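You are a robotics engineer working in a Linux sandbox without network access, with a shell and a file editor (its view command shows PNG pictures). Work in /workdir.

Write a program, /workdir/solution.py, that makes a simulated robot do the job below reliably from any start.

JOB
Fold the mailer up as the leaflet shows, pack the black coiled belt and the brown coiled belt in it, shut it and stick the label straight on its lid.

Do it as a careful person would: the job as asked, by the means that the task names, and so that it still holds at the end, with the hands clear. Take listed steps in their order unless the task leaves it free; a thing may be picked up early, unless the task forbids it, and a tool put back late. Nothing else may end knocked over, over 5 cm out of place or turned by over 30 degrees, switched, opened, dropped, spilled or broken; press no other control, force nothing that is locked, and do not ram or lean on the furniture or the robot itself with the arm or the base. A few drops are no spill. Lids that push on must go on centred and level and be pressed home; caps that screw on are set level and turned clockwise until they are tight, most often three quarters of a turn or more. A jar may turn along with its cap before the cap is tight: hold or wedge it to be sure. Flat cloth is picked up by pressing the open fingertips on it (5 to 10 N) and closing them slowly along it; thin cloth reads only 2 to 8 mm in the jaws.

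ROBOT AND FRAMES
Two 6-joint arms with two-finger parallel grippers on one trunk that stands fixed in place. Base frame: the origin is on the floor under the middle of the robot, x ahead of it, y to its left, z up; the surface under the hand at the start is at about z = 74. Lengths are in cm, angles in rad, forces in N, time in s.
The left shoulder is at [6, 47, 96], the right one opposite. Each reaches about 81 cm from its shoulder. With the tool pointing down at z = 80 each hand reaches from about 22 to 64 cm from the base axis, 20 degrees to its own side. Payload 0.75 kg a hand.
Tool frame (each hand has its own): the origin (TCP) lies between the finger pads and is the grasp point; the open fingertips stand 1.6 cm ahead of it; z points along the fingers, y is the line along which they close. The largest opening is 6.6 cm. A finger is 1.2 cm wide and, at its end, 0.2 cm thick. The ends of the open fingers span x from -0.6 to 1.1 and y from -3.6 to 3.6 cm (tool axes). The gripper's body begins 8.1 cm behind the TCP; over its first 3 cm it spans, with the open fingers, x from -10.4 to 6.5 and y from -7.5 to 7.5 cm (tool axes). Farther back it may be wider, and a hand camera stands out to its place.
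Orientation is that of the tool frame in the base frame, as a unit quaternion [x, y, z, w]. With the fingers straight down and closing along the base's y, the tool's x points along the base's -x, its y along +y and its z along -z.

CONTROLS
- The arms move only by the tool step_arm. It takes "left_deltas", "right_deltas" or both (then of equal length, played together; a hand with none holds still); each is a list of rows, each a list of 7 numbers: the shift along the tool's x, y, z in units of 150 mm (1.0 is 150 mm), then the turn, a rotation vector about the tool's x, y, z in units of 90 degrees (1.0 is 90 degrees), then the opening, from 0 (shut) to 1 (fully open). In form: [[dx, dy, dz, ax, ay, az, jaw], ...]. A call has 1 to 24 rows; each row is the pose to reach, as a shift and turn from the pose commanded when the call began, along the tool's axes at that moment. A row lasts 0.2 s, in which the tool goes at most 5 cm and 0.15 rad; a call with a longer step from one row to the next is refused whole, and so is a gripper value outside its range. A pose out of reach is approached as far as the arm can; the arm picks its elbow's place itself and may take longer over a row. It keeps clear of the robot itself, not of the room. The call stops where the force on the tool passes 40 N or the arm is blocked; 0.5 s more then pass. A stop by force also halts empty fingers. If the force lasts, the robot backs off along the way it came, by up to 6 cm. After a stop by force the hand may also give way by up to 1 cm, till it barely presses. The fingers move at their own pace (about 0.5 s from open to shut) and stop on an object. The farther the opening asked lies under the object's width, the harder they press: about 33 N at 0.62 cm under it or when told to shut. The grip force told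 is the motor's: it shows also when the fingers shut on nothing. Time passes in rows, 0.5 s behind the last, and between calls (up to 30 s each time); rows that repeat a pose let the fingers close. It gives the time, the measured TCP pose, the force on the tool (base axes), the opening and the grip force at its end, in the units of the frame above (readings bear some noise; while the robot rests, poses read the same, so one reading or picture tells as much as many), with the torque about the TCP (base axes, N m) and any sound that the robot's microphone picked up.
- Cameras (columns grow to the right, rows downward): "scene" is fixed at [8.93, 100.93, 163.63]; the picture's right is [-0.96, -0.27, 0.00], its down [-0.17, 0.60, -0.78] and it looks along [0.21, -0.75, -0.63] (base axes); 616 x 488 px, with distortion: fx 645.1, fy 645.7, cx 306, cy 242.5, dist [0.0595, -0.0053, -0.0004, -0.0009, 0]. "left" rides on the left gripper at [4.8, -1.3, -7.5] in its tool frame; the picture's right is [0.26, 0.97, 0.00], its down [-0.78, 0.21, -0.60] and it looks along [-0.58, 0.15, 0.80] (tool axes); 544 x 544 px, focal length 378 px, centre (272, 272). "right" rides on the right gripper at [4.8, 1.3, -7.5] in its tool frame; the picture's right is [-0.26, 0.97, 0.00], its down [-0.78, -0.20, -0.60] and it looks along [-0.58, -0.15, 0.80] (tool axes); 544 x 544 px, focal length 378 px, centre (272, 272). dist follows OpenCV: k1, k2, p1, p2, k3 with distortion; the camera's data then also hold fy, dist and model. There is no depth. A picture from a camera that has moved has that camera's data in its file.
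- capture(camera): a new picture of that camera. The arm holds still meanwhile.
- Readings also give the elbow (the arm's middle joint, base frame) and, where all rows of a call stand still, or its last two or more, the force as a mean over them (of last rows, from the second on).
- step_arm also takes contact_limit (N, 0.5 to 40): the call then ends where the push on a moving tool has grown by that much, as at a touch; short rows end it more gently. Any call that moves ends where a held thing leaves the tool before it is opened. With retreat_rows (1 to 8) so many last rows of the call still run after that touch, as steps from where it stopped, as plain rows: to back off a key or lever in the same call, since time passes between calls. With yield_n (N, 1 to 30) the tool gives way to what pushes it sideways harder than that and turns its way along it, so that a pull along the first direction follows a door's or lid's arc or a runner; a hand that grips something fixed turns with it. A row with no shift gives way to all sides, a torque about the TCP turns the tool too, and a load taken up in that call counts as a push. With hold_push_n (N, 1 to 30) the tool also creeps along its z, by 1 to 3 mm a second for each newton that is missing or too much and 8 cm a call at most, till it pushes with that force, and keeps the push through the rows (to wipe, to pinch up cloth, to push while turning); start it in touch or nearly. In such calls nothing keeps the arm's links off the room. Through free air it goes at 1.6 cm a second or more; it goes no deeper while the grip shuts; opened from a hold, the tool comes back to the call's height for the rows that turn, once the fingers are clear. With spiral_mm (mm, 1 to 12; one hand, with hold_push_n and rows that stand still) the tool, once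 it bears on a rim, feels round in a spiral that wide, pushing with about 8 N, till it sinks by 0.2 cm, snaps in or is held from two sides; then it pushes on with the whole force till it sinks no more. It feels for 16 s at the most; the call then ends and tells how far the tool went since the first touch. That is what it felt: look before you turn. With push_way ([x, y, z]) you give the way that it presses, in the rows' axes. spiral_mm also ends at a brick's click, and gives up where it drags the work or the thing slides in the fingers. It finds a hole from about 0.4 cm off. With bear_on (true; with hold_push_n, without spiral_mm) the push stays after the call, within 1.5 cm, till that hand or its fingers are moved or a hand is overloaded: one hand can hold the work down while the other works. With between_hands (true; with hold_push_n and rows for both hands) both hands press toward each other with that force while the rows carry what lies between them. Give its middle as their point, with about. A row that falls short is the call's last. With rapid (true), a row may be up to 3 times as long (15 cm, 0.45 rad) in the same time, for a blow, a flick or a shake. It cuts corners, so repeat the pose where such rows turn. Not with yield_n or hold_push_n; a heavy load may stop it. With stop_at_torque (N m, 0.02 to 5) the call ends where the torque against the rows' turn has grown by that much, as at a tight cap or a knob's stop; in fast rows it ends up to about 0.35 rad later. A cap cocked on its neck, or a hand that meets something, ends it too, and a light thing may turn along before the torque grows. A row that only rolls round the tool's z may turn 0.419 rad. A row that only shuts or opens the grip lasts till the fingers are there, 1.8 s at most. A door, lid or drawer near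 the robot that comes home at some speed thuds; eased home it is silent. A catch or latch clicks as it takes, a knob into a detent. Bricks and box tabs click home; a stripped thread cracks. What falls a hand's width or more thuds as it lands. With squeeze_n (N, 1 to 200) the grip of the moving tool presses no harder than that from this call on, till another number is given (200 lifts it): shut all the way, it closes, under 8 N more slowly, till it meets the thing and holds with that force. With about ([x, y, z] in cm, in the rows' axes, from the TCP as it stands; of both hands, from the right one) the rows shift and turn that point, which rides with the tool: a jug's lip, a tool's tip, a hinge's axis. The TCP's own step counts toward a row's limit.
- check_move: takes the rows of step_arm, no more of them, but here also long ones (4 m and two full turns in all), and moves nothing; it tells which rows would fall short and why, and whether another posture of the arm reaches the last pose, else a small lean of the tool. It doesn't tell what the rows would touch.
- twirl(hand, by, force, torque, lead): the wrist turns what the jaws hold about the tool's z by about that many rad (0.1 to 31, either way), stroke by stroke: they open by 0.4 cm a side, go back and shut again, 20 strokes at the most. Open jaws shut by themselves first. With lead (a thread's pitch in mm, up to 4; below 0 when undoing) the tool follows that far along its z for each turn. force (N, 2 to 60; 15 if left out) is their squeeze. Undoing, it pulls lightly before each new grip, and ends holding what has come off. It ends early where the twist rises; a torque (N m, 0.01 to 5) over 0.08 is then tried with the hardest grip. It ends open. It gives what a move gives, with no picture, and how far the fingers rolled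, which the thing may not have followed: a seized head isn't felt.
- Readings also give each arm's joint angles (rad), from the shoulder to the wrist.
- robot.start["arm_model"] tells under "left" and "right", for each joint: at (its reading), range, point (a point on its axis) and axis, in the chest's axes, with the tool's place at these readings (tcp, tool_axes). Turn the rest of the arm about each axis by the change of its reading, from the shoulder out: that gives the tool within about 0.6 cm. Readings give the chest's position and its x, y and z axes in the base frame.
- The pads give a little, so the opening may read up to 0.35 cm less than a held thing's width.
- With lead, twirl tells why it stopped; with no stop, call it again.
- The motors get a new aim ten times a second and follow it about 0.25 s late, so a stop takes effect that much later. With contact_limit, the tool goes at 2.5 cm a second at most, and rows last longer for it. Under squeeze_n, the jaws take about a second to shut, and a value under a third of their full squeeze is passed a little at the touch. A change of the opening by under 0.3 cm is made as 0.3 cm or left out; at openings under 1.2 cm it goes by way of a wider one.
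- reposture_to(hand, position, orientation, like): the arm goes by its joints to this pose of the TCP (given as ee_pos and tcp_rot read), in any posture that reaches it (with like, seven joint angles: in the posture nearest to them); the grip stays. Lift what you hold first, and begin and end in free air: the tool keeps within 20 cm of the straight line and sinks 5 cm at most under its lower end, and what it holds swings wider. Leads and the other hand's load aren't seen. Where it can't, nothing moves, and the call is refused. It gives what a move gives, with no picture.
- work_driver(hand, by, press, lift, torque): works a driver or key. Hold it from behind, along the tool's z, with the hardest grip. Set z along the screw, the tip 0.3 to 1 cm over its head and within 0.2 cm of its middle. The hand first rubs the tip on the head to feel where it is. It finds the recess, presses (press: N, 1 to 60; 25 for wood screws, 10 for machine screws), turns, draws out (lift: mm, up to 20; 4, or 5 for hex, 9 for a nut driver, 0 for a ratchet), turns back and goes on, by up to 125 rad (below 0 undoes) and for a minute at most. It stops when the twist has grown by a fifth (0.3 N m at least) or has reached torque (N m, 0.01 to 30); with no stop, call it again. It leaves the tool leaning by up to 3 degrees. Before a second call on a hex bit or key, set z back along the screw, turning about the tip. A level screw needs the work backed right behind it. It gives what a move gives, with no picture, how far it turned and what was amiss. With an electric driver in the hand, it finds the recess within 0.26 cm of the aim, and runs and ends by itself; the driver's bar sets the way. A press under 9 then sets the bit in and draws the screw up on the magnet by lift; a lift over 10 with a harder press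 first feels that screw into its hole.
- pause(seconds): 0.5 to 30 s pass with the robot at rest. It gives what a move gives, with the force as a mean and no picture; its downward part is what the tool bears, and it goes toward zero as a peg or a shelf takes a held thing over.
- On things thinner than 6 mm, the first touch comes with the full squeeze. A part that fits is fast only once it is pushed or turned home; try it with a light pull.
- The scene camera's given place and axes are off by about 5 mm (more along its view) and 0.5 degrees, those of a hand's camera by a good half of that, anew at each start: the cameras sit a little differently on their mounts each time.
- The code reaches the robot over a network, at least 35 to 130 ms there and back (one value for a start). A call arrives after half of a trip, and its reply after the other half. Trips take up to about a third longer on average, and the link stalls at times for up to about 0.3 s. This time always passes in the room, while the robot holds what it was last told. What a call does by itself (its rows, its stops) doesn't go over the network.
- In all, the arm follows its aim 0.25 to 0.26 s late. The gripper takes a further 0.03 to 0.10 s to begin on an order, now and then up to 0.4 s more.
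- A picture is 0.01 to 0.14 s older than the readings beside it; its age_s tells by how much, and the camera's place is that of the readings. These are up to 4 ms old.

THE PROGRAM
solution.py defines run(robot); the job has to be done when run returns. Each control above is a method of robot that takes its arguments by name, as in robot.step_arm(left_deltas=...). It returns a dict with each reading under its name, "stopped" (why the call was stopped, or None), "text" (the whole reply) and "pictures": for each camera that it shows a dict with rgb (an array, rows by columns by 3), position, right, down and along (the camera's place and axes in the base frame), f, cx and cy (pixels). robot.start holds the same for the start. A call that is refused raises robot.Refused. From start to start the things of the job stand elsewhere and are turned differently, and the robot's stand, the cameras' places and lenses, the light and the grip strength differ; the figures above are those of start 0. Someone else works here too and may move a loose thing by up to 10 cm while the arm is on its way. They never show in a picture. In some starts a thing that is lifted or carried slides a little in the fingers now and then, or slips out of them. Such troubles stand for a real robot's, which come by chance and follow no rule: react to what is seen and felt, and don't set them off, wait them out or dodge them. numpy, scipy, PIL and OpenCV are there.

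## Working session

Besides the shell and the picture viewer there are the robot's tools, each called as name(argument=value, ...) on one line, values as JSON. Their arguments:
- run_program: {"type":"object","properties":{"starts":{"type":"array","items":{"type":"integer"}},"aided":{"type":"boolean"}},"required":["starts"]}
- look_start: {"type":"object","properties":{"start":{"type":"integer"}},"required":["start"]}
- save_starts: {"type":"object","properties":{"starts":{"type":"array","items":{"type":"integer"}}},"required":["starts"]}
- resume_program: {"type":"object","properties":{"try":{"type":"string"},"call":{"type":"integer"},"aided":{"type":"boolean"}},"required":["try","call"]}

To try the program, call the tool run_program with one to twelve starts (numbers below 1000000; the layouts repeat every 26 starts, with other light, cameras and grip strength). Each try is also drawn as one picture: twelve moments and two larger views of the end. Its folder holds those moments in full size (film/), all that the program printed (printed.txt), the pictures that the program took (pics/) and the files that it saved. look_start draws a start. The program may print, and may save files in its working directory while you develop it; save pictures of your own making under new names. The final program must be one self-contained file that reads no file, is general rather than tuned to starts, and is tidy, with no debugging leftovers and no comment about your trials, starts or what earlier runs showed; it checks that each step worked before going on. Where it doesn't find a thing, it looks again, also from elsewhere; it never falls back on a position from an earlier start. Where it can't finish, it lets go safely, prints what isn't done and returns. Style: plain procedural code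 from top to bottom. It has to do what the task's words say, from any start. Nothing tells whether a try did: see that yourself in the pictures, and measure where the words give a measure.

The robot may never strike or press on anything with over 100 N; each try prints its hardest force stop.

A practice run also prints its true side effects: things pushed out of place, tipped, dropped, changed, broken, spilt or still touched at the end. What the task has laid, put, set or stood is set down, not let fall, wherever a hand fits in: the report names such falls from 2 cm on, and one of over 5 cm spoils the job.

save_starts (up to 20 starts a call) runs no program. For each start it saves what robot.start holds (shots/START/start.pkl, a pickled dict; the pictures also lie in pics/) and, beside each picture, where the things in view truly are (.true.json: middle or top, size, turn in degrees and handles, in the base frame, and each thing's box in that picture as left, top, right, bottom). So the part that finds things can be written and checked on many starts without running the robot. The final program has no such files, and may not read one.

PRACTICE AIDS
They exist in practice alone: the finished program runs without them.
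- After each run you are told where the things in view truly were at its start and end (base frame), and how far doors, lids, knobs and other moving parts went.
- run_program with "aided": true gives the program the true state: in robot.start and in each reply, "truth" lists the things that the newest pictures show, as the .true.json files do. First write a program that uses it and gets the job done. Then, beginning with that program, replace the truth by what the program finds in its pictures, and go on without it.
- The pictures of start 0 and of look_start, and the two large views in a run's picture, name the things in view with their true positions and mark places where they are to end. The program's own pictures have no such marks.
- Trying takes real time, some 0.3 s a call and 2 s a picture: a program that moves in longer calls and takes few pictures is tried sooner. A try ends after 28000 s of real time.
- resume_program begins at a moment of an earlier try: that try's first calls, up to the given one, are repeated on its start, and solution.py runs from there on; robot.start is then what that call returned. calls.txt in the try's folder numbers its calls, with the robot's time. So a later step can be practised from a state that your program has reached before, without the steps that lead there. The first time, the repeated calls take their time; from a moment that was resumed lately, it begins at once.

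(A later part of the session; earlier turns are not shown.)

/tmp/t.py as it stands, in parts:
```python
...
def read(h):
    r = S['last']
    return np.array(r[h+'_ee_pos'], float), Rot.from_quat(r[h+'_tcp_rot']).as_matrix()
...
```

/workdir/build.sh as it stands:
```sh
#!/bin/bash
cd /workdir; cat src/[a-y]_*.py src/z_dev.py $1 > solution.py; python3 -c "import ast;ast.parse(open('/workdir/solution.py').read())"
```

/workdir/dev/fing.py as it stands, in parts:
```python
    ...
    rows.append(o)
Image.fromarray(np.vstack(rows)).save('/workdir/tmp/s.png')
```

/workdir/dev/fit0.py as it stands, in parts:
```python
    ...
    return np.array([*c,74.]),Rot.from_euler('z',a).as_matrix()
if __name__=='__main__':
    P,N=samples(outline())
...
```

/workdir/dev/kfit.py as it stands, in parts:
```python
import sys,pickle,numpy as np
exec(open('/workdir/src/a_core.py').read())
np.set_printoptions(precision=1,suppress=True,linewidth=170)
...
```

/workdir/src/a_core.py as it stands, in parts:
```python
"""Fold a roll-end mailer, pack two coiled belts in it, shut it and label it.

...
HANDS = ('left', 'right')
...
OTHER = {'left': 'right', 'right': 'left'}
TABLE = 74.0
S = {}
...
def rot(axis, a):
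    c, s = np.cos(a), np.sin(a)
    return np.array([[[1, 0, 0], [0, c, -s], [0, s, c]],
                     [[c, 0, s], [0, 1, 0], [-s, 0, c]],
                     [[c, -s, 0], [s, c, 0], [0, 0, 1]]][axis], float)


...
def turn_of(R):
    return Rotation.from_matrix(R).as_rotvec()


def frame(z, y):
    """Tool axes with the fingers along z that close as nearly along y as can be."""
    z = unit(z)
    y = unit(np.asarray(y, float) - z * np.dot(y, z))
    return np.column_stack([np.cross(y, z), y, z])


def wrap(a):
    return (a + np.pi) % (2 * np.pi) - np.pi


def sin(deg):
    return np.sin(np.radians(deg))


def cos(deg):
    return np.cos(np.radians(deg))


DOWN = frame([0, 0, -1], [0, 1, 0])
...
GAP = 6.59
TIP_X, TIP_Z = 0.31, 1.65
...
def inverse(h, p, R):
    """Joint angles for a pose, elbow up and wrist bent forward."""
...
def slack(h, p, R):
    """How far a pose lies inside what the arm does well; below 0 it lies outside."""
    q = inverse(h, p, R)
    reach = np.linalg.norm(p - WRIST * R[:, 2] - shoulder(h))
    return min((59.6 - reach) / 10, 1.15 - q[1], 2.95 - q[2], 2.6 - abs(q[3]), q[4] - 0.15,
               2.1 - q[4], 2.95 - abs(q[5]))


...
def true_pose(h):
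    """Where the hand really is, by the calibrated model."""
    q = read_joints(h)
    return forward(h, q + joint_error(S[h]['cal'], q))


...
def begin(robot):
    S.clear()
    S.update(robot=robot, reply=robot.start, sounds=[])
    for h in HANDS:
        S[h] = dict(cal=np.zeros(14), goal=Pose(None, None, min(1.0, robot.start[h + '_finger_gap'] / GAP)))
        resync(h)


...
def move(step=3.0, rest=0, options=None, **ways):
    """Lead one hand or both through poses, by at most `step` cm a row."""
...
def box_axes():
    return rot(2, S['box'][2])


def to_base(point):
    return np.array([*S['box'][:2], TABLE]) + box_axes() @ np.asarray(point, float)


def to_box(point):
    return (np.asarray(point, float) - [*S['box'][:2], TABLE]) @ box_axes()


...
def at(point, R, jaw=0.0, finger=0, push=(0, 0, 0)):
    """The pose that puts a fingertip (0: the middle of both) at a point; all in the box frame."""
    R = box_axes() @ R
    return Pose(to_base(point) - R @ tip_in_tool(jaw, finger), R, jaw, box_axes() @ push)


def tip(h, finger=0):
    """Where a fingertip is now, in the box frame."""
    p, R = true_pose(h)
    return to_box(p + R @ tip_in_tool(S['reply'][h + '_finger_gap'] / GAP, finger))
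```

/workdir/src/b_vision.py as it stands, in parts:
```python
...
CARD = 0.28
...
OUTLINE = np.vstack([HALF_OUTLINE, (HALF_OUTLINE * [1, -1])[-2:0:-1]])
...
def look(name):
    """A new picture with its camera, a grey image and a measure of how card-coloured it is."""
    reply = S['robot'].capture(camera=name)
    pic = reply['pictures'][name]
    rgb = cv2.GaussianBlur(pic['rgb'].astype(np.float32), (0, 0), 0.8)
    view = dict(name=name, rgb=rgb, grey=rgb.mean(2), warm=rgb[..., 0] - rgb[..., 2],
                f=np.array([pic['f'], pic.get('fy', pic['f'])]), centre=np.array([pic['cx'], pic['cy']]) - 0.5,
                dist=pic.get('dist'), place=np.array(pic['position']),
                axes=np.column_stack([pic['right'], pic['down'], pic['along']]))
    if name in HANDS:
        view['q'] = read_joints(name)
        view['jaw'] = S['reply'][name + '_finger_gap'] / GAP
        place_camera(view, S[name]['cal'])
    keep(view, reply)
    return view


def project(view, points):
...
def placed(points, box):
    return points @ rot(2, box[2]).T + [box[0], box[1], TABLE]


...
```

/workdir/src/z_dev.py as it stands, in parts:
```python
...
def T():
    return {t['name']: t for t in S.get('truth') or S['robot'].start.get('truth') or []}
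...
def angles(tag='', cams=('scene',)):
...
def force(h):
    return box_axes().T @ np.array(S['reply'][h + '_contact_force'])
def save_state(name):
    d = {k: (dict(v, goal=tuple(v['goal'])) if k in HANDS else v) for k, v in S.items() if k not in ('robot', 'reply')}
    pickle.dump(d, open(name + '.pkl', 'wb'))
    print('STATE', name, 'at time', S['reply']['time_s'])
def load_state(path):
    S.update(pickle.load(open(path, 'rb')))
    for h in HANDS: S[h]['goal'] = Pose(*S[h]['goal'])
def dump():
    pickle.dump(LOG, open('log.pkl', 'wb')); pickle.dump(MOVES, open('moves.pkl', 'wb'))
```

```bash
cd /workdir && cat > dev/top.py <<'E'
import pickle,sys,json,glob,numpy as np,cv2
exec(open('/workdir/src/a_core.py').read()); exec(open('/workdir/src/b_vision.py').read())
def mk(pic,name):
    return dict(name=name,rgb=pic['rgb'],f=np.array([pic['f'],pic.get('fy',pic['f'])]),centre=np.array([pic['cx'],pic['cy']])-0.5,dist=pic.get('dist'),place=np.array(pic['position']),axes=np.column_stack([pic['right'],pic['down'],pic['along']]))
def truth(k):
    out=[]
    for f in glob.glob(f'/workdir/shots/{k}/pics/*.true.json'):
        for t in json.load(open(f))['things']:
            if not any(o['name']==t['name'] and o.get('centre')==t.get('centre') for o in out): out.append(t)
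    return out
if __name__=='__main__':
  sc=2.6; xs=np.arange(95,5,-1/sc); ys=np.arange(62,-50,-1/sc)
  P=np.stack([*np.meshgrid(xs,ys,indexing='ij'),np.full((len(xs),len(ys)),74.0)],-1)
  px=lambda p:(int((62-p[1])*sc),int((95-p[0])*sc))
  ims=[]
  for k in range(26):
    st=pickle.load(open(f'/workdir/shots/{k}/start.pkl','rb')); v=mk(st['pictures']['scene'],'scene')
    uv=project(v,P).astype(np.float32); im=cv2.remap(v['rgb'],uv[...,0],uv[...,1],cv2.INTER_LINEAR)
    for t in truth(k):
        if t['name']=='mailer':
            o=placed(np.c_[OUTLINE,0*OUTLINE[:,0]],[*t['centre'][:2],np.radians(t['yaw']+90)]); cv2.polylines(im,[np.array([px(p) for p in o])],True,(255,255,0),1)
        if t['name']=='coiled belt': cv2.circle(im,px(t['centre']),7,(0,255,0),1)
        if t['name']=='label':
            a=np.radians(t['yaw']+90); o=placed(np.array([[-1.7,-6,0],[10.2,-6,0],[10.2,6,0],[-1.7,6,0]]),[*t['centre'][:2],a]); cv2.polylines(im,[np.array([px(p) for p in o])],True,(0,255,255),1)
    cv2.line(im,px((17,62)),px((17,-50)),(255,0,0),1); cv2.drawMarker(im,px((40,0)),(255,0,255),markerSize=6); cv2.drawMarker(im,px((66,0)),(255,0,255),markerSize=6)
    cv2.putText(im,str(k),(3,14),0,0.5,(255,255,255),1); ims.append(im)
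  while len(ims)%5: ims.append(0*ims[0])
  W=np.vstack([np.hstack(ims[i:i+5]) for i in range(0,len(ims),5)]); cv2.imwrite('/workdir/tmp/s.png',W[...,::-1]); print(W.shape)
E
python3 dev/top.py
```

```text
(1410, 1460, 3)
```

View /workdir/tmp/s.png

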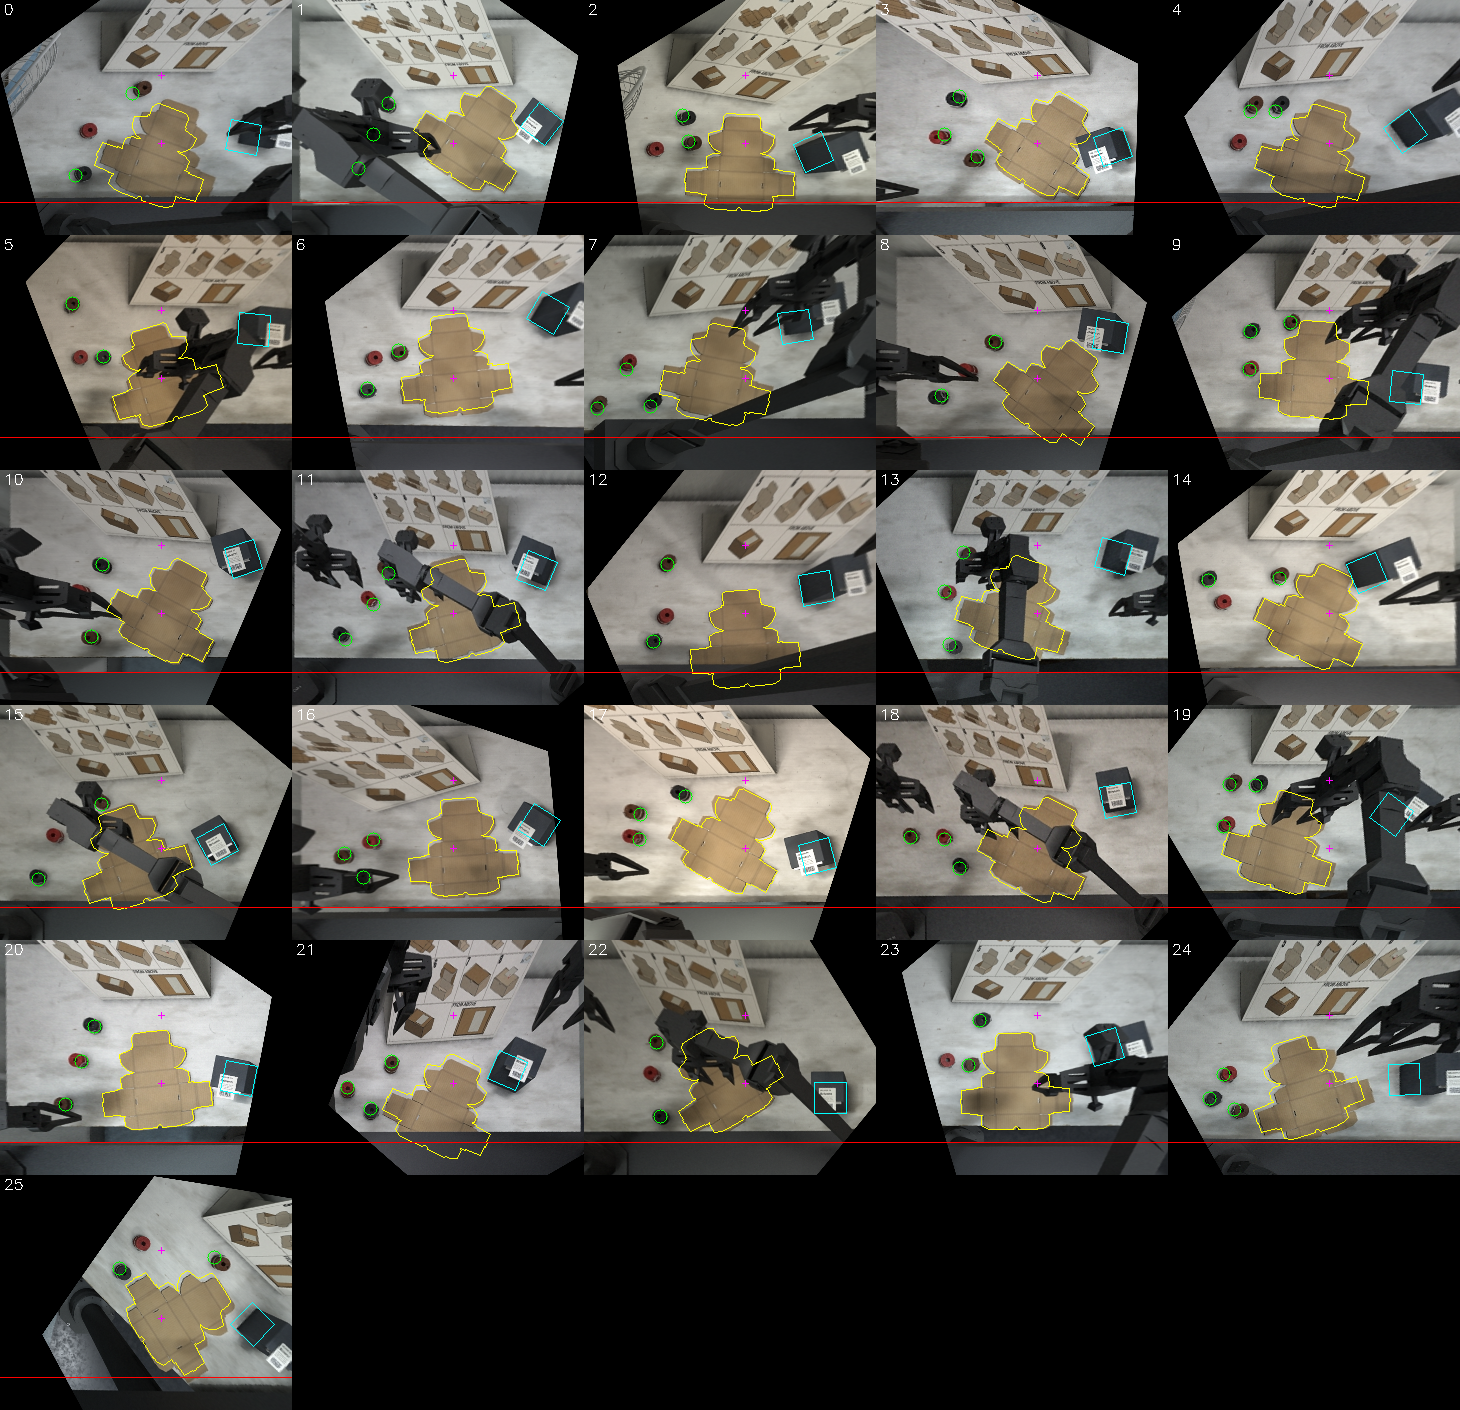

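```bash
cd /workdir && cat > src/d_hold.py <<'E'


# ---------------------------------------------------------------- holding and sliding the mailer

def lowest(R):
    """How far the lowest corner of a fingertip lies under its middle."""
    return 0.48 * abs(R[2, 0]) + 0.2 * abs(R[2, 1])


def touch_down(h, point, R, jaw, finger=0):
    """Set a fingertip on the surface at a point; returns the height at which it reads there."""
    level = np.array([point[0], point[1], point[2] + lowest(R)])
    move(**{h: at(level + [0, 0, 1.4], R, jaw, finger)})
    move(step=0.4, **{h: at(level - [0, 0, 0.35], R, jaw, finger)})
    return tip(h, finger)[2]


def hold(h, x, y, R, jaw=0.0, force=20):
    """Press the mailer on the table."""
    move(**{h: at([x, y, 9], R, jaw)})
    z = touch_down(h, [x, y, CARD], R, jaw)
    move(**{h: at([x, y, z], R, jaw, push=[0, 0, -force])})


def lift_off(h, height=9.0):
    goal = S[h]['goal']
    eased = goal._replace(push=np.zeros(3))
    move(**{h: [eased, eased._replace(p=goal.p + [0, 0, 1]), eased._replace(p=goal.p + [0, 0, height])]})


def slide(h, box):
    """Drag the mailer with the hand that presses it."""
    old, goal = np.array(S['box']), S[h]['goal']
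    p, R = true_pose(h)
    spot, heading = to_box(p + TIP_Z * R[:, 2]), R[:, 1]
    local, axes = to_box(goal.p), box_axes().T @ goal.R
    way = []
    for t in np.linspace(0, 1, 9)[1:]:
        S['box'] = old + t * (box - old)
        way.append(goal._replace(p=to_base(local), R=box_axes() @ axes))
    move(step=0.8, **{h: way})
    p, R = true_pose(h)
    angle = old[2] + wrap(np.arctan2(R[1, 1], R[0, 1]) - np.arctan2(heading[1], heading[0]))
    S['box'] = np.r_[(p + TIP_Z * R[:, 2] - rot(2, angle) @ spot)[:2], angle]
E
cat > dev/e2.py <<'E'
def run(robot):
    begin(robot)
    load_state('/workdir/runs/011_start20/cal.pkl')
    Rh=frame([0.15,0.5,-1],[-1,0,0]); Rh=frame([0,0.5,-1],[-1,0,0])
    hold('right',0,1,Rh,1.0,10); angles('held')
    slide('right',np.array([41,3,0.0])); print(S['box']); angles('slid')
    lift_off('right'); angles('off')
    hold('right',2.5,1,frame([0.15,0.5,-1],[0,1,0])); angles('held')
    R=frame([0.27,-0.35,-1],[1,0,0]); jaw=0.4; Y=2.5
    P=lambda X,Z,push=(0,0,0): at([X,Y,Z],R,jaw,-1,push)
    move(left=P(-12,12))
    z0=touch_down('left',[-12,Y,0],R,jaw,-1); print('touch',tip('left',-1),force('left'))
    for X in [-11.4,-11.0,-10.7]:
        move(step=0.3,left=P(X,z0,[0,0,-2])); print('   X',X,tip('left',-1),force('left'),tip('right'))
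    arc=lambda a,r,f=0: P(-5.15-r*cos(a),z0+r*sin(a),[f*cos(a),0,-f*sin(a)])
    move(left=arc(0,5.6,3)); print('   load',tip('left',-1),force('left'),tip('right'))
    for a0,a1 in [(0,15),(15,35),(35,55)]:
        move(step=0.5,left=[arc(a,5.6,3) for a in np.linspace(a0,a1,5)[1:]]); print('   a',a1,tip('left',-1),force('left'),tip('right'))
        angles('lift',('scene','left'))
    move(step=1,left=[arc(55,7),arc(35,7.5)]); angles('released',('scene','left'))
    look('right')
    save_state('s1')
    dump()
E
./build.sh dev/e2.py
```

```text
(no output)
```

resume_program(try="011_start20", call=31, aided=true)

```text
start 20: the program ran to its end; ended at 93 s after 34 calls; force stops 0; side effects: pk box is still touched; picture: runs/015_start20/film.png
truly, at the start (base frame, cm): mailer middle [33.8, 1.6, 74.1], turned -84.0 degrees; coiled belt middle [61.7, 25.5, 74.9], turned -159.0 degrees; mailer inside top [34.2, 1.7, 74.3], turned -84.0 degrees; coiled belt middle [31.9, 36.9, 74.9], turned 130.0 degrees; label middle [37.5, -29.2, 81.5], turned -101.0 degrees; mailer left inner wall middle [32.0, 19.8, 74.1], turned to -0.0 degrees (shut 90.0, open 0.0); mailer left wall top middle [32.3, 16.6, 74.1], turned to -0.0 degrees (shut 90.0, open 0.0); mailer left back ear middle [40.7, 13.1, 74.1], turned to 0.0 degrees (shut 90.0, open 0.0); mailer left outer wall middle [32.6, 13.4, 74.1], turned to -0.0 degrees (shut 90.0, open 0.0); coiled belt middle [48.4, 30.8, 74.9], turned -130.0 degrees; mailer left lid wing middle [48.8, 13.0, 74.1], turned to 0.0 degrees (shut 90.0, open 0.0); mailer right front ear middle [26.9, -9.9, 74.1], turned to -0.0 degrees (shut 90.0, open 0.0); mailer left front ear middle [24.8, 11.5, 74.1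], turned to -0.0 degrees (shut 90.0, open 0.0); mailer right outer wall middle [35.0, -10.1, 74.1], turned to -0.0 degrees (shut 90.0, open 0.0); mailer right wall top middle [35.3, -13.4, 74.1], turned to -0.0 degrees (shut 90.0, open 0.0); mailer front wall middle [25.8, 0.8, 74.1], turned to 0.0 degrees (shut 90.0, open 0.0)
truly, at the end (base frame, cm): mailer middle [38.6, 4.0, 74.1], turned -87.0 degrees; coiled belt middle [61.7, 25.5, 74.9], turned -159.0 degrees; mailer inside top [39.0, 4.0, 74.3], turned -87.0 degrees; coiled belt middle [31.9, 36.9, 74.9], turned 130.0 degrees; label middle [37.5, -29.2, 81.5], turned -101.0 degrees; mailer back wall middle [46.7, 4.5, 74.2], turned to 0.0 degrees (shut 90.0, open 0.0); mailer front wall middle [30.6, 3.5, 74.1], turned to -0.0 degrees (shut 90.0, open 0.0); mailer left back ear middle [46.0, 15.2, 74.2], turned to 0.0 degrees (shut 90.0, open 0.0); mailer left outer wall middle [38.0, 15.8, 74.2], turned to 0.0 degrees (shut 90.0, open 0.0); mailer right back ear middle [47.2, -6.3, 74.2], turned to 0.0 degrees (shut 90.0, open 0.0); mailer right outer wall middle [39.3, -7.8, 74.2], turned to 0.0 degrees (shut 90.0, open 0.0); mailer lid middle [54.7, 4.9, 74.2], turned to -0.0 degrees (shut 90.0, open 0.0); mailer right front ear middle [31.3, -7.2, 74.2], turned to 0.0 degrees (shut 90.0, open 0.0); mailer right wall top middle [39.5, -11.1, 74.2], turned to 0.0 degrees (shut 90.0, open 0.0); mailer left lid wing middle [54.1, 14.7, 74.2], turned to 0.0 degrees (shut 90.0, open 0.0); mailer right lid wing middle [55.3, -4.9, 74.2], turned to 0.0 degrees (shut 90.0, open 0.0)
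truly, parts that move: mailer left inner wall turns from 90 (shut) to 0 (open) degrees: -0 at the start, -0 to -0 on the way, -0 at the end; mailer left wall top turns from 90 (shut) to 0 (open) degrees: -0 at the start, -0 to -0 on the way, -0 at the end; mailer left back ear turns from 90 (shut) to 0 (open) degrees: 0 at the start, 0 to 0 on the way, 0 at the end; mailer left outer wall turns from 90 (shut) to 0 (open) degrees: -0 at the start, -0 to -0 on the way, 0 at the end; mailer left lid wing turns from 90 (shut) to 0 (open) degrees: 0 at the start, 0 to 0 on the way, 0 at the end; mailer right front ear turns from 90 (shut) to 0 (open) degrees: -0 at the start, -0 to -0 on the way, 0 at the end; mailer left front ear turns from 90 (shut) to 0 (open) degrees: -0 at the start, -0 to -0 on the way, 0 at the end; mailer right outer wall turns from 90 (shut) to 0 (open) degrees: -0 at the start, -0 to -0 on the way, 0 at the end
held t=60 (-0.2 0.4 0.1 y0 t0) 
[39.47  3.78  0.04]
slid t=64 (-0.9 0.5 0.1 y0 t0) 
off t=66 (-0.8 0.4 0.2 y0 t0) 
held t=74 (-0.8 0.3 0.1 y0 t0) 
touch [-11.86   2.73   0.31] [-6.24 11.37 19.2 ]
   X -11.4 [-11.14   2.51   0.61] [-1.54  1.56 -0.9 ] [2.46 1.09 0.41]
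   X -11.0 [-10.86   2.51   0.58] [-4.84  8.91 10.8 ] [2.46 1.08 0.41]
   X -10.7 [-10.85   2.49   0.58] [-5.29  7.52 10.3 ] [2.46 1.08 0.4 ]
   load [-10.23   2.54   0.68] [ 0.3  -0.01 -2.1 ] [2.45 1.08 0.41]
   a 15 [-10.03   2.69   1.75] [-1.19  0.35 -4.1 ] [2.45 1.08 0.41]
lift t=87 (-0.8 0.3 0.1 y0 t0) 
   a 35 [-9.37  2.74  3.44] [ 0.22  0.39 -4.7 ] [2.44 1.08 0.41]
lift t=88 (-0.9 0.3 0.1 y0 t0) 
   a 55 [-8.14  2.87  4.71] [-0.89  0.34 -4.1 ] [2.43 1.07 0.41]
lift t=90 (-0.9 0.3 0.1 y0 t0) 
released t=92 (-0.9 0.3 0.1 y0 t0) 
STATE s1 at time 92.2
```

```bash
cd /workdir && cat >> src/z_dev.py <<'E'
def fix(tag='', cams=('scene', 'left', 'right')):
    """aided: box pose from the truth"""
    seen = {}
    for c in cams:
        look(c); seen.update(T())
        if 'mailer' in seen and c != cams[-1] and len(seen) > 9: break
    m = seen['mailer']; b = np.array([*m['centre'][:2], np.radians(m['yaw'] + 90)])
    S['box'] = b + S.get('gauge', [0.24, -0.27, -0.003])
    print(tag, 'box', S['box'])
E
cat > dev/e2.py <<'E'
def run(robot):
    begin(robot)
    load_state('/workdir/runs/015_start20/s1.pkl')
    fix()
    R=frame([0.35,-0.35,-1],[1,0,0]); jaw=0.4; Y=2.5
    P=lambda X,Z,push=(0,0,0): at([X,Y,Z],R,jaw,-1,push)
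    move(left=P(-12,4))
    z0=touch_down('left',[-11.8,Y,0],R,jaw,-1); print('touch',tip('left',-1),force('left'))
    for X in [-11.4,-11.0,-10.7,-10.4]:
        move(step=0.3,left=P(X,z0-0.1,[2,0,-5])); print('   X',X,tip('left',-1),force('left'),tip('right'))
    r0=-5.15-tip('left',-1)[0]
    arc=lambda a,r,f=0: P(-5.15-r*cos(a),z0+r*sin(a),[f*cos(a),0,-f*sin(a)])
    for a0,a1 in [(0,15),(15,35),(35,55)]:
        move(step=0.5,left=[arc(a,r0-0.15,5) for a in np.linspace(a0,a1,5)[1:]]); print('   a',a1,tip('left',-1),force('left'),tip('right'))
        angles('lift',('scene','left'))
    move(step=1,left=[arc(55,7),arc(35,7.5)]); angles('released',('scene','left'))
    # second phase: pad against the edge, tip well under it
    def pad(a,depth=1.5,gap=0.0):
        e=np.array([-5.15-5.85*cos(a)-0.14*sin(a),Y,0.14+5.85*sin(a)-0.14*cos(a)])
        return at(e+depth*R[:,2]-gap*R[:,1],R,jaw,-1)
    move(step=1,left=[pad(25,1.2,1.0),pad(25,1.2)])
    for a0,a1 in [(25,70),(60,90),(70,105),(80,120)]:
        move(step=0.8,left=[pad(a) for a in np.linspace(a0,a1,6)[1:]]); angles('pushed %d'%a1,('scene','left')); print(force('left'))
        move(step=0.8,left=[pad(a,1.0) for a in np.linspace(a1,a1-20,3)[1:]]+[pad(a1-20,0.5,0.8)]); angles('   back',('scene','left'))
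    look('right')
    save_state('s1')
    dump()
E
./build.sh dev/e2.py; tail -2 runs/015_start20/calls.txt
```

```text
64 92.5 s capture
65 92.6 s capture
```

resume_program(try="015_start20", call=65, aided=true)

```text
start 20: the program ran to its end; ended at 129 s after 46 calls; force stops 0; side effects: pk box is still touched; picture: runs/016_start20/film.png
truly, at the start (base frame, cm): mailer middle [33.8, 1.6, 74.1], turned -84.0 degrees; coiled belt middle [61.7, 25.5, 74.9], turned -159.0 degrees; mailer inside top [34.2, 1.7, 74.3], turned -84.0 degrees; coiled belt middle [31.9, 36.9, 74.9], turned 130.0 degrees; label middle [37.5, -29.2, 81.5], turned -101.0 degrees; mailer left inner wall middle [32.0, 19.8, 74.1], turned to -0.0 degrees (shut 90.0, open 0.0); mailer left wall top middle [32.3, 16.6, 74.1], turned to -0.0 degrees (shut 90.0, open 0.0); mailer left back ear middle [40.7, 13.1, 74.1], turned to 0.0 degrees (shut 90.0, open 0.0); mailer left outer wall middle [32.6, 13.4, 74.1], turned to -0.0 degrees (shut 90.0, open 0.0); coiled belt middle [48.4, 30.8, 74.9], turned -130.0 degrees; mailer left lid wing middle [48.8, 13.0, 74.1], turned to 0.0 degrees (shut 90.0, open 0.0); mailer right front ear middle [26.9, -9.9, 74.1], turned to -0.0 degrees (shut 90.0, open 0.0); mailer left front ear middle [24.8, 11.5, 74.1], turned to -0.0 degrees (shut 90.0, open 0.0); mailer right outer wall middle [35.0, -10.1, 74.1], turned to -0.0 degrees (shut 90.0, open 0.0); mailer right wall top middle [35.3, -13.4, 74.1], turned to -0.0 degrees (shut 90.0, open 0.0); mailer front wall middle [25.8, 0.8, 74.1], turned to 0.0 degrees (shut 90.0, open 0.0)
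truly, at the end (base frame, cm): mailer middle [38.6, 3.9, 74.1], turned -87.0 degrees; coiled belt middle [61.7, 25.5, 74.9], turned -159.0 degrees; mailer inside top [39.0, 3.9, 74.3], turned -87.0 degrees; coiled belt middle [31.9, 36.9, 74.9], turned 130.0 degrees; label middle [37.5, -29.2, 81.5], turned -101.0 degrees; mailer back wall middle [46.7, 4.4, 74.2], turned to 0.0 degrees (shut 90.0, open 0.0); mailer front wall middle [30.6, 3.4, 74.2], turned to 0.0 degrees (shut 90.0, open 0.0); mailer left back ear middle [45.9, 15.1, 74.2], turned to 0.0 degrees (shut 90.0, open 0.0); mailer left outer wall middle [37.9, 15.7, 74.2], turned to 0.0 degrees (shut 90.0, open 0.0); mailer right back ear middle [47.2, -6.3, 74.2], turned to 0.0 degrees (shut 90.0, open 0.0); mailer right outer wall middle [39.3, -7.9, 74.2], turned to 0.0 degrees (shut 90.0, open 0.0); mailer lid middle [54.6, 4.8, 74.2], turned to -0.0 degrees (shut 90.0, open 0.0); mailer right front ear middle [31.3, -7.3, 74.2], turned to 0.0 degrees (shut 90.0, open 0.0); mailer right wall top middle [39.5, -11.1, 74.2], turned to 0.0 degrees (shut 90.0, open 0.0); mailer left lid wing middle [54.1, 14.7, 74.2], turned to 0.0 degrees (shut 90.0, open 0.0); mailer right lid wing middle [55.2, -5.0, 74.2], turned to 0.0 degrees (shut 90.0, open 0.0)
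truly, parts that move: mailer left inner wall turns from 90 (shut) to 0 (open) degrees: -0 at the start, -0 to -0 on the way, -0 at the end; mailer left wall top turns from 90 (shut) to 0 (open) degrees: -0 at the start, -0 to -0 on the way, -0 at the end; mailer left back ear turns from 90 (shut) to 0 (open) degrees: 0 at the start, 0 to 0 on the way, 0 at the end; mailer left outer wall turns from 90 (shut) to 0 (open) degrees: -0 at the start, -0 to -0 on the way, 0 at the end; mailer left lid wing turns from 90 (shut) to 0 (open) degrees: 0 at the start, 0 to 0 on the way, 0 at the end; mailer right front ear turns from 90 (shut) to 0 (open) degrees: -0 at the start, -0 to -0 on the way, 0 at the end; mailer left front ear turns from 90 (shut) to 0 (open) degrees: -0 at the start, -0 to -0 on the way, 0 at the end; mailer right outer wall turns from 90 (shut) to 0 (open) degrees: -0 at the start, -0 to -0 on the way, 0 at the end
 box [38.84  3.73  0.05]
  !! t=94 None left hand out of reach, approached as far as the arm can : row 1 (row 1: the arm would meet the robot's body; short by 1.3 cm and 0.0 rad)
  !! t=95 None left hand out of reach, approached as far as the arm can : row 1 (row 1: the arm would meet the robot's body; short by 0.9 cm and 0.0 rad)
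touch [-11.7    2.52   2.97] [ 0.69 -2.24  1.1 ]
   X -11.4 [-11.41   3.06   2.15] [-0.69  0.23  1.7 ] [3.07 1.07 0.44]
   X -11.0 [-11.09   3.22   2.02] [-1.32  1.57  1.9 ] [3.07 1.07 0.44]
   X -10.7 [-10.87   3.31   1.97] [-1.95  3.1   2.6 ] [3.07 1.07 0.44]
   X -10.4 [-10.47   3.45   1.93] [-2.33  3.42  3.3 ] [3.07 1.06 0.44]
   a 15 [-9.97  3.09  3.76] [-0.15  1.11 -3.4 ] [3.07 1.06 0.44]
lift t=101 (-0.2 0.3 0.1 y0 t0) 
   a 35 [-9.18  3.24  5.12] [-0.1  -0.09 -4.6 ] [3.07 1.06 0.44]
lift t=103 (-0.2 0.3 0.1 y0 t0) 
   a 55 [-8.11  3.3   6.22] [ 0.09 -0.1  -3.6 ] [3.06 1.05 0.44]
lift t=104 (-0.2 0.3 0.1 y0 t0) 
released t=106 (-0.2 0.3 0.1 y0 t0) 
  !! t=109 None left hand out of reach, approached as far as the arm can : row 7 (row 7: the arm would meet the robot's body; short by 0.3 cm and 0.0 rad)
pushed 70 t=112 (-0.2 0.2 0.1 y0 t0) 
[ 0.69 -0.23 -4.5 ]
   back t=114 (-0.2 0.2 0.1 y0 t0) 
pushed 90 t=116 (-0.2 0.2 0.1 y0 t0) 
[-2.86  4.95  1.3 ]
   back t=119 (-0.2 0.2 0.1 y0 t0) 
pushed 105 t=121 (-0.2 0.2 0.1 y0 t0) 
[-3.92  5.7   1.2 ]
   back t=123 (-0.2 0.2 0.1 y0 t0) 
pushed 120 t=126 (-0.2 0.2 0.1 y0 t0) 
[-8.7   8.24  2.5 ]
   back t=128 (-0.2 0.2 0.1 y0 t0) 
STATE s1 at time 128.4
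```

```bash
cd /workdir && cat > dev/e4.py <<'E'
import re
def run(robot):
    begin(robot)
    h='left'
    p0,R0=S[h]['sent']
    first=True
    for name,R in [('y=X vert',frame([0,0,-1],[1,0,0])),('y=X 20 lean',frame([0.35,-0.35,-1],[1,0,0])),('y=X side',frame([0,-0.7,-1],[1,0,0])),('DOWN',DOWN),('DOWN fwd20',frame([0.36,0,-1],[0,1,0])),('DOWN fwd45',frame([1,0,-1],[0,1,0])),('y=-Y',frame([0,0,-1],[0,-1,0])),('y=diag',frame([0.25,-0.25,-1],[1,-1,0]))]:
      out=[]
      for y,z in [(3,74),(3,77),(3,80),(3,84),(20,74)]:
        xs=np.arange(38,14.5,-1.0)
        rows=[[*(R0.T@(np.array([x,y,z])-1.65*R[:,2]-p0)/15),*(turn_of(R0.T@R)/(np.pi/2)),0.4] for x in xs]
        r=robot.check_move(left_deltas=rows)
        if first: print({k:str(v)[:500] for k,v in r.items()}); first=False
        m=re.search(r"row (\d+)[^;]*?robot's body",r['text'])
        out.append(xs[int(m.group(1))-1] if m else None)
      print(name,out)
E
./build.sh dev/e4.py
```

```text
(no output)
```

run_program(starts=[20], aided=true)

```text
start 20: the program ran to its end; ended at 5 s after 40 calls; force stops 0; side effects: none; picture: runs/017_start20/film.png
truly, at the start (base frame, cm): mailer middle [33.8, 1.6, 74.1], turned -84.0 degrees; coiled belt middle [61.7, 25.5, 74.9], turned -159.0 degrees; mailer inside top [34.2, 1.7, 74.3], turned -84.0 degrees; coiled belt middle [31.9, 36.9, 74.9], turned 130.0 degrees; label middle [37.5, -29.2, 81.5], turned -101.0 degrees; mailer left inner wall middle [32.0, 19.8, 74.1], turned to -0.0 degrees (shut 90.0, open 0.0); mailer left wall top middle [32.3, 16.6, 74.1], turned to -0.0 degrees (shut 90.0, open 0.0); mailer left back ear middle [40.7, 13.1, 74.1], turned to 0.0 degrees (shut 90.0, open 0.0); mailer left outer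 wall middle [32.6, 13.4, 74.1], turned to -0.0 degrees (shut 90.0, open 0.0); coiled belt middle [48.4, 30.8, 74.9], turned -130.0 degrees; mailer left lid wing middle [48.8, 13.0, 74.1], turned to 0.0 degrees (shut 90.0, open 0.0); mailer right front ear middle [26.9, -9.9, 74.1], turned to -0.0 degrees (shut 90.0, open 0.0); mailer left front ear middle [24.8, 11.5, 74.1], turned to -0.0 degrees (shut 90.0, open 0.0); mailer right outer wall middle [35.0, -10.1, 74.1], turned to -0.0 degrees (shut 90.0, open 0.0); mailer right wall top middle [35.3, -13.4, 74.1], turned to -0.0 degrees (shut 90.0, open 0.0); mailer front wall middle [25.8, 0.8, 74.1], turned to 0.0 degrees (shut 90.0, open 0.0)
truly, at the end (base frame, cm): mailer middle [33.8, 1.6, 74.1], turned -84.0 degrees; coiled belt middle [61.7, 25.5, 74.9], turned -159.0 degrees; mailer inside top [34.2, 1.7, 74.3], turned -84.0 degrees; coiled belt middle [31.9, 36.9, 74.9], turned 130.0 degrees; label middle [37.5, -29.2, 81.5], turned -101.0 degrees; mailer left inner wall middle [32.0, 19.8, 74.1], turned to -0.0 degrees (shut 90.0, open 0.0); mailer left wall top middle [32.3, 16.6, 74.1], turned to -0.0 degrees (shut 90.0, open 0.0); mailer left back ear middle [40.7, 13.1, 74.1], turned to 0.0 degrees (shut 90.0, open 0.0); mailer left outer wall middle [32.6, 13.4, 74.1], turned to -0.0 degrees (shut 90.0, open 0.0); coiled belt middle [48.4, 30.8, 74.9], turned -130.0 degrees; mailer left lid wing middle [48.8, 13.0, 74.1], turned to 0.0 degrees (shut 90.0, open 0.0); mailer right front ear middle [26.9, -9.9, 74.1], turned to -0.0 degrees (shut 90.0, open 0.0); mailer left front ear middle [24.8, 11.5, 74.1], turned to -0.0 degrees (shut 90.0, open 0.0); mailer right outer wall middle [35.0, -10.1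, 74.1], turned to -0.0 degrees (shut 90.0, open 0.0); mailer right wall top middle [35.3, -13.4, 74.1], turned to -0.0 degrees (shut 90.0, open 0.0); mailer front wall middle [25.8, 0.8, 74.1], turned to 0.0 degrees (shut 90.0, open 0.0)
truly, parts that move: mailer left inner wall turns from 90 (shut) to 0 (open) degrees: -0 at the start, -0 to -0 on the way, -0 at the end; mailer left wall top turns from 90 (shut) to 0 (open) degrees: -0 at the start, -0 to -0 on the way, -0 at the end; mailer left back ear turns from 90 (shut) to 0 (open) degrees: 0 at the start, 0 to 0 on the way, 0 at the end; mailer left outer wall turns from 90 (shut) to 0 (open) degrees: -0 at the start, -0 to -0 on the way, -0 at the end; mailer left lid wing turns from 90 (shut) to 0 (open) degrees: 0 at the start, 0 to 0 on the way, 0 at the end; mailer right front ear turns from 90 (shut) to 0 (open) degrees: -0 at the start, -0 to -0 on the way, -0 at the end; mailer left front ear turns from 90 (shut) to 0 (open) degrees: -0 at the start, -0 to -0 on the way, -0 at the end; mailer right outer wall turns from 90 (shut) to 0 (open) degrees: -0 at the start, -0 to -0 on the way, -0 at the end
{'stopped': 'None', 'text': "left hand would fall short: row 16, 17, 18, 19, 20, 21, 22, 23, 24 (row 16: the arm would meet the robot's body; short by 0.5 cm and 0.0 rad; no clear posture reaches the last pose from here)", 'left hand would fall short': "row 16, 17, 18, 19, 20, 21, 22, 23, 24 (row 16: the arm would meet the robot's body; short by 0.5 cm and 0.0 rad; no clear posture reaches the last pose from here)", 'truth': "[{'name': 'mailer', 'centre': [33.8, 1.6, 74.1], 'size': [17.6, 10.3, 0.3], 'yaw': -84.0, 'tilt': 0, 'foot_top_z': [74.0, 74.3]}, {'name': 'coiled belt', 'centre': [61.7, 25.5, 74.9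], 'size': [5.6, 5.2, 1.8], 'yaw': -159.0, 'tilt': 0, 'foot_top_z': [74.0, 75.8]}, {'name': 'mailer inside', 'top': [34.2, 1.7, 74.3], 'size': [13.2, 7.6], 'yaw': -84.0}, {'name': 'coiled belt', 'centre': [31.9, 36.9, 74.9], 'size': [5.6, 5.2, 1.8], 'yaw': 130.0, 'tilt': 0, 'foot_top_z': [74.0, 75.8]}, {'name': 'label", 'pictures': '{}'}
y=X vert [np.float64(23.0), np.float64(22.0), np.float64(21.0), None, np.float64(24.0)]
y=X 20 lean [np.float64(27.0), np.float64(27.0), np.float64(24.0), np.float64(20.0), None]
y=X side [np.float64(24.0), np.float64(23.0), np.float64(22.0), None, np.float64(24.0)]
DOWN [np.float64(22.0), np.float64(19.0), np.float64(18.0), None, np.float64(22.0)]
DOWN fwd20 [np.float64(26.0), np.float64(22.0), np.float64(19.0), None, np.float64(26.0)]
DOWN fwd45 [np.float64(31.0), np.float64(28.0), np.float64(28.0), None, np.float64(31.0)]
y=-Y [np.float64(19.0), np.float64(19.0), np.float64(18.0), None, np.float64(19.0)]
y=diag [np.float64(26.0), np.float64(25.0), np.float64(23.0), np.float64(19.0), np.float64(26.0)]
```

```bash
cd /workdir && python3 - <<'E'
s=open('dev/e2.py').read()
s=open('/workdir/runs/016_start20/solution.py').read()
s=s[s.index("def run(robot):"):]
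s=s.replace("""    load_state('/workdir/runs/015_start20/s1.pkl')
    fix()
    R=frame([0.35,-0.35,-1]""","""    load_state('/workdir/runs/011_start20/cal.pkl')
    hold('right',0,1,frame([0,0.5,-1],[-1,0,0]),1.0,5)
    slide('right',np.array([43,2,0.0])); print(S['box']); lift_off('right'); fix()
    hold('right',2.5,1,frame([0.15,0.5,-1],[0,1,0])); fix(); save_state('s0')
    R=frame([0.3,-0.35,-1]""").replace("move(left=P(-12,4))","move(left=P(-12,12))")
open('dev/e2.py','w').write(s)
E
./build.sh dev/e2.py
```

```text
(no output)
```

resume_program(try="011_start20", call=31, aided=true)

```text
start 20: the program ran to its end; ended at 114 s after 57 calls; force stops 0; side effects: pk box is still touched; picture: runs/018_start20/film.png
truly, at the start (base frame, cm): mailer middle [33.8, 1.6, 74.1], turned -84.0 degrees; coiled belt middle [61.7, 25.5, 74.9], turned -159.0 degrees; mailer inside top [34.2, 1.7, 74.3], turned -84.0 degrees; coiled belt middle [31.9, 36.9, 74.9], turned 130.0 degrees; label middle [37.5, -29.2, 81.5], turned -101.0 degrees; mailer left inner wall middle [32.0, 19.8, 74.1], turned to -0.0 degrees (shut 90.0, open 0.0); mailer left wall top middle [32.3, 16.6, 74.1], turned to -0.0 degrees (shut 90.0, open 0.0); mailer left back ear middle [40.7, 13.1, 74.1], turned to 0.0 degrees (shut 90.0, open 0.0); mailer left outer wall middle [32.6, 13.4, 74.1], turned to -0.0 degrees (shut 90.0, open 0.0); coiled belt middle [48.4, 30.8, 74.9], turned -130.0 degrees; mailer left lid wing middle [48.8, 13.0, 74.1], turned to 0.0 degrees (shut 90.0, open 0.0); mailer right front ear middle [26.9, -9.9, 74.1], turned to -0.0 degrees (shut 90.0, open 0.0); mailer left front ear middle [24.8, 11.5, 74.1], turned to -0.0 degrees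 (shut 90.0, open 0.0); mailer right outer wall middle [35.0, -10.1, 74.1], turned to -0.0 degrees (shut 90.0, open 0.0); mailer right wall top middle [35.3, -13.4, 74.1], turned to -0.0 degrees (shut 90.0, open 0.0); mailer front wall middle [25.8, 0.8, 74.1], turned to 0.0 degrees (shut 90.0, open 0.0)
truly, at the end (base frame, cm): mailer middle [40.1, 2.8, 74.1], turned -86.0 degrees; coiled belt middle [61.7, 25.5, 74.9], turned -159.0 degrees; mailer inside top [40.5, 2.9, 74.3], turned -86.0 degrees; coiled belt middle [31.9, 36.9, 74.9], turned 130.0 degrees; label middle [37.5, -29.2, 81.5], turned -101.0 degrees; mailer back wall middle [48.2, 3.4, 74.2], turned to 0.0 degrees (shut 90.0, open 0.0); mailer front wall middle [32.1, 2.2, 74.2], turned to 1.2 degrees (shut 90.0, open 0.0); mailer left outer wall middle [39.2, 14.6, 74.2], turned to 0.0 degrees (shut 90.0, open 0.0); mailer left back ear middle [47.3, 14.1, 74.2], turned to 0.0 degrees (shut 90.0, open 0.0); mailer right back ear middle [48.8, -7.3, 74.2], turned to 0.0 degrees (shut 90.0, open 0.0); mailer right outer wall middle [41.0, -8.9, 74.2], turned to 0.0 degrees (shut 90.0, open 0.0); mailer lid middle [56.1, 4.0, 74.2], turned to -0.0 degrees (shut 90.0, open 0.0); mailer right front ear middle [33.0, -8.5, 74.2], turned to 0.0 degrees (shut 90.0, open 0.0); mailer right wall top middle [41.2, -12.2, 74.2], turned to -0.0 degrees (shut 90.0, open 0.0); mailer left lid wing middle [55.4, 13.8, 74.2], turned to 0.0 degrees (shut 90.0, open 0.0); mailer right lid wing middle [56.9, -5.8, 74.2], turned to 0.0 degrees (shut 90.0, open 0.0)
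truly, parts that move: mailer left inner wall turns from 90 (shut) to 0 (open) degrees: -0 at the start, -0 to -0 on the way, -0 at the end; mailer left wall top turns from 90 (shut) to 0 (open) degrees: -0 at the start, -0 to -0 on the way, -0 at the end; mailer left back ear turns from 90 (shut) to 0 (open) degrees: 0 at the start, 0 to 0 on the way, 0 at the end; mailer left outer wall turns from 90 (shut) to 0 (open) degrees: -0 at the start, -0 to -0 on the way, 0 at the end; mailer left lid wing turns from 90 (shut) to 0 (open) degrees: 0 at the start, 0 to 0 on the way, 0 at the end; mailer right front ear turns from 90 (shut) to 0 (open) degrees: -0 at the start, -0 to -0 on the way, 0 at the end; mailer left front ear turns from 90 (shut) to 0 (open) degrees: -0 at the start, -0 to -0 on the way, 0 at the end; mailer right outer wall turns from 90 (shut) to 0 (open) degrees: -0 at the start, -0 to -0 on the way, 0 at the end
[42.02  2.52  0.03]
 box [40.34  2.73  0.07]
 box [40.34  2.83  0.07]
STATE s0 at time 72.9
touch [-11.39   2.65   0.32] [-4.3  7.7 14.5]
   X -11.4 [-11.37   2.61   0.32] [-5.51  7.58 10.4 ] [2.53 0.97 0.43]
   X -11.0 [-11.35   2.6    0.31] [-7.94 11.66 15.9 ] [2.54 0.96 0.43]
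   X -10.7 [-11.34   2.59   0.3 ] [-9.2  13.75 17.2 ] [2.54 0.96 0.43]
   X -10.4 [-11.25   2.5    0.34] [-9.48 12.66 17.  ] [2.54 0.95 0.43]
   a 15 [-10.28   2.88   1.78] [-0.01 -1.7  -4.3 ] [2.51 0.96 0.44]
lift t=86 (-0.2 0.2 0.1 y0 t0) fw=1
   a 35 [-9.53  2.94  3.51] [-0.15 -0.79 -4.5 ] [2.51 0.96 0.44]
lift t=88 (-0.2 0.2 0.1 y0 t0) fw=1
   a 55 [-8.32  2.99  4.71] [-0.16 -0.89 -3.9 ] [2.5  0.95 0.44]
lift t=91 (-0.2 0.2 0.1 y0 t0) fw=1
released t=93 (-0.2 0.2 0.1 y0 t0) fw=1
pushed 70 t=97 (-0.2 0.2 0.1 y0 t0) fw=1
[-0.06  0.61 -4.2 ]
   back t=99 (-0.2 0.2 0.1 y0 t0) fw=1
pushed 90 t=102 (-0.2 0.2 0.1 y0 t0) fw=1
[-3.14  5.52  1.4 ]
   back t=104 (-0.2 0.2 0.1 y0 t0) fw=1
pushed 105 t=106 (-0.2 0.2 0.1 y0 t0) fw=1
[-6.72  7.47  1.9 ]
   back t=109 (-0.2 0.2 0.1 y0 t0) fw=1
pushed 120 t=112 (-0.2 -0.0 0.1 y0 t0) fw=1
[-12.46  13.06   4.6 ]
   back t=114 (-0.2 -0.0 0.1 y0 t0) fw=1
STATE s1 at time 113.8
```

```bash
cd /workdir && cat >> src/z_dev.py <<'E'
from scipy.spatial import cKDTree
def _frustum(a, b, d=0.8):
    """a, b: (x0,x1,y0,y1,z) end rectangles"""
    a, b = np.array(a, float), np.array(b, float); out = []
    n = max(2, int(abs(a[4] - b[4]) / d) + 1)
    for k, t in enumerate(np.linspace(0, 1, n)):
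        x0, x1, y0, y1, z = a + t * (b - a)
        xs = np.linspace(x0, x1, max(2, int(abs(x1 - x0) / d) + 1)); ys = np.linspace(y0, y1, max(2, int(abs(y1 - y0) / d) + 1))
        out += [(x, y, z) for i, x in enumerate(xs) for j, y in enumerate(ys) if k in (0, n - 1) or i in (0, len(xs) - 1) or j in (0, len(ys) - 1)]
    return np.array(out)
_FING = np.vstack([_frustum((-0.17, 0.79, 0, 0.2, 1.65), (-2.8, 2.8, 0, 2.8, -5), 0.5), _frustum((-2.8, 2.8, 0, 2.8, -5), (-2.8, 2.8, 0, 2.8, -7.4))])
_BODY = np.vstack([_frustum((-2.6, 2.6, -7.6, 7.6, -7.4), (-2.6, 2.6, -7.6, 7.6, -10.3)), _frustum((2.6, 6.5, -3, 3, -7), (2.6, 6.5, -3, 3, -9.5)),
                   _frustum((-11, -2.6, -2.2, 2.2, -9.5), (-11, -2.6, -2.2, 2.2, -13.5)), _frustum((-3.2, 3.2, -3.2, 3.2, -10.3), (-3.2, 3.2, -3.2, 3.2, -23), 1.2)])
def hand_cloud(pose):
    g = pose.jaw * GAP / 2
    f = _FING + [0, g, 0]
    return np.vstack([f, f * [1, -1, 1], _BODY]) @ pose.R.T + pose.p
def check_path(h, path):
    s = [slack(h, p, R) for p, R, *j in path]
    if min(s) < 0:
        p, R, *j = path[int(np.argmin(s))]; print('  !! SLACK', S.get('tag'), h, round(min(s), 2), p, inverse(h, p, R))
    tree = cKDTree(hand_cloud(S[OTHER[h]]['goal'])); worst = (9, None); low = 9
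    for pose in path[::-1][::2]:
        c = hand_cloud(pose); d = tree.query(c, distance_upper_bound=3)[0]
        if d.min() < worst[0]: worst = (d.min(), (c[d.argmin()] - pose.p) @ pose.R)
        low = min(low, c[-len(_BODY):, 2].min() - TABLE)
    if worst[0] < 1.2: print('  !! HANDS', S.get('tag'), h, round(worst[0], 1), 'at tool point', worst[1])
    if low < 1.0: print('  !! LOW BODY', S.get('tag'), h, round(low, 1))
E
grep -n "72.9\|73.0\|72.8" runs/018_start20/calls.txt
cat > dev/e2.py <<'E'
def run(robot):
    begin(robot)
    load_state('/workdir/runs/018_start20/s0.pkl')
    lift_off('right',3); hold('right',3,-5.5,frame([0.1,0.55,-1],[0,1,0])); fix(); save_state('s0')
    R=frame([0.27,-0.45,-1],[1,0,0]); jaw=0.4; Y=3.5
    P=lambda X,Z,push=(0,0,0): at([X,Y,Z],R,jaw,-1,push)
    move(left=P(-11.8,12))
    z0=touch_down('left',[-11.8,Y,0],R,jaw,-1); print('touch',tip('left',-1),force('left'))
    for f in [-6,-4,-2,0]:
        move(step=0.3,left=P(-10.9,z0,[6,0,f])); print('   f',f,tip('left',-1),force('left'),tip('right'))
    arc=lambda a,r,f=0: P(-5.15-r*cos(a),z0+r*sin(a),[f*cos(a),0,-f*sin(a)])
    for a0,a1 in [(0,15),(15,35),(35,55)]:
        move(step=0.5,left=[arc(a,5.75,6) for a in np.linspace(a0,a1,5)[1:]]); print('   a',a1,tip('left',-1),force('left'),tip('right'))
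        angles('lift',('scene','left'))
    move(step=1,left=[arc(55,7),arc(35,7.5)]); angles('released',('scene','left'))
    if T().get('mailer front wall',{}).get('now',0)<8: return dump()
    # second phase: pad against the edge, tip well under it
    def pad(a,depth=1.5,gap=0.0):
        e=np.array([-5.15-5.85*cos(a)-0.14*sin(a),Y,0.14+5.85*sin(a)-0.14*cos(a)])
        return at(e+depth*R[:,2]-gap*R[:,1],R,jaw,-1)
    a=T()['mailer front wall']['now']
    move(step=1,left=[pad(a,0.8,1.0),pad(a,0.8)])
    for a1 in [70,90,105,120]:
        move(step=0.8,left=[pad(a) for a in np.linspace(a,a1,6)[1:]]); angles('pushed %d'%a1,('scene','left')); print(force('left'))
        move(step=0.8,left=[pad(a,1.0) for a in np.linspace(a1,a1-40,4)[1:]]+[pad(a1-40,0.5,0.3)]); angles('   back',('scene','left')); a=a1-40
    look('right')
    save_state('s1')
    dump()
E
./build.sh dev/e2.py
```

```text
42:42 72.9 s step_arm
43:43 73.0 s capture
```

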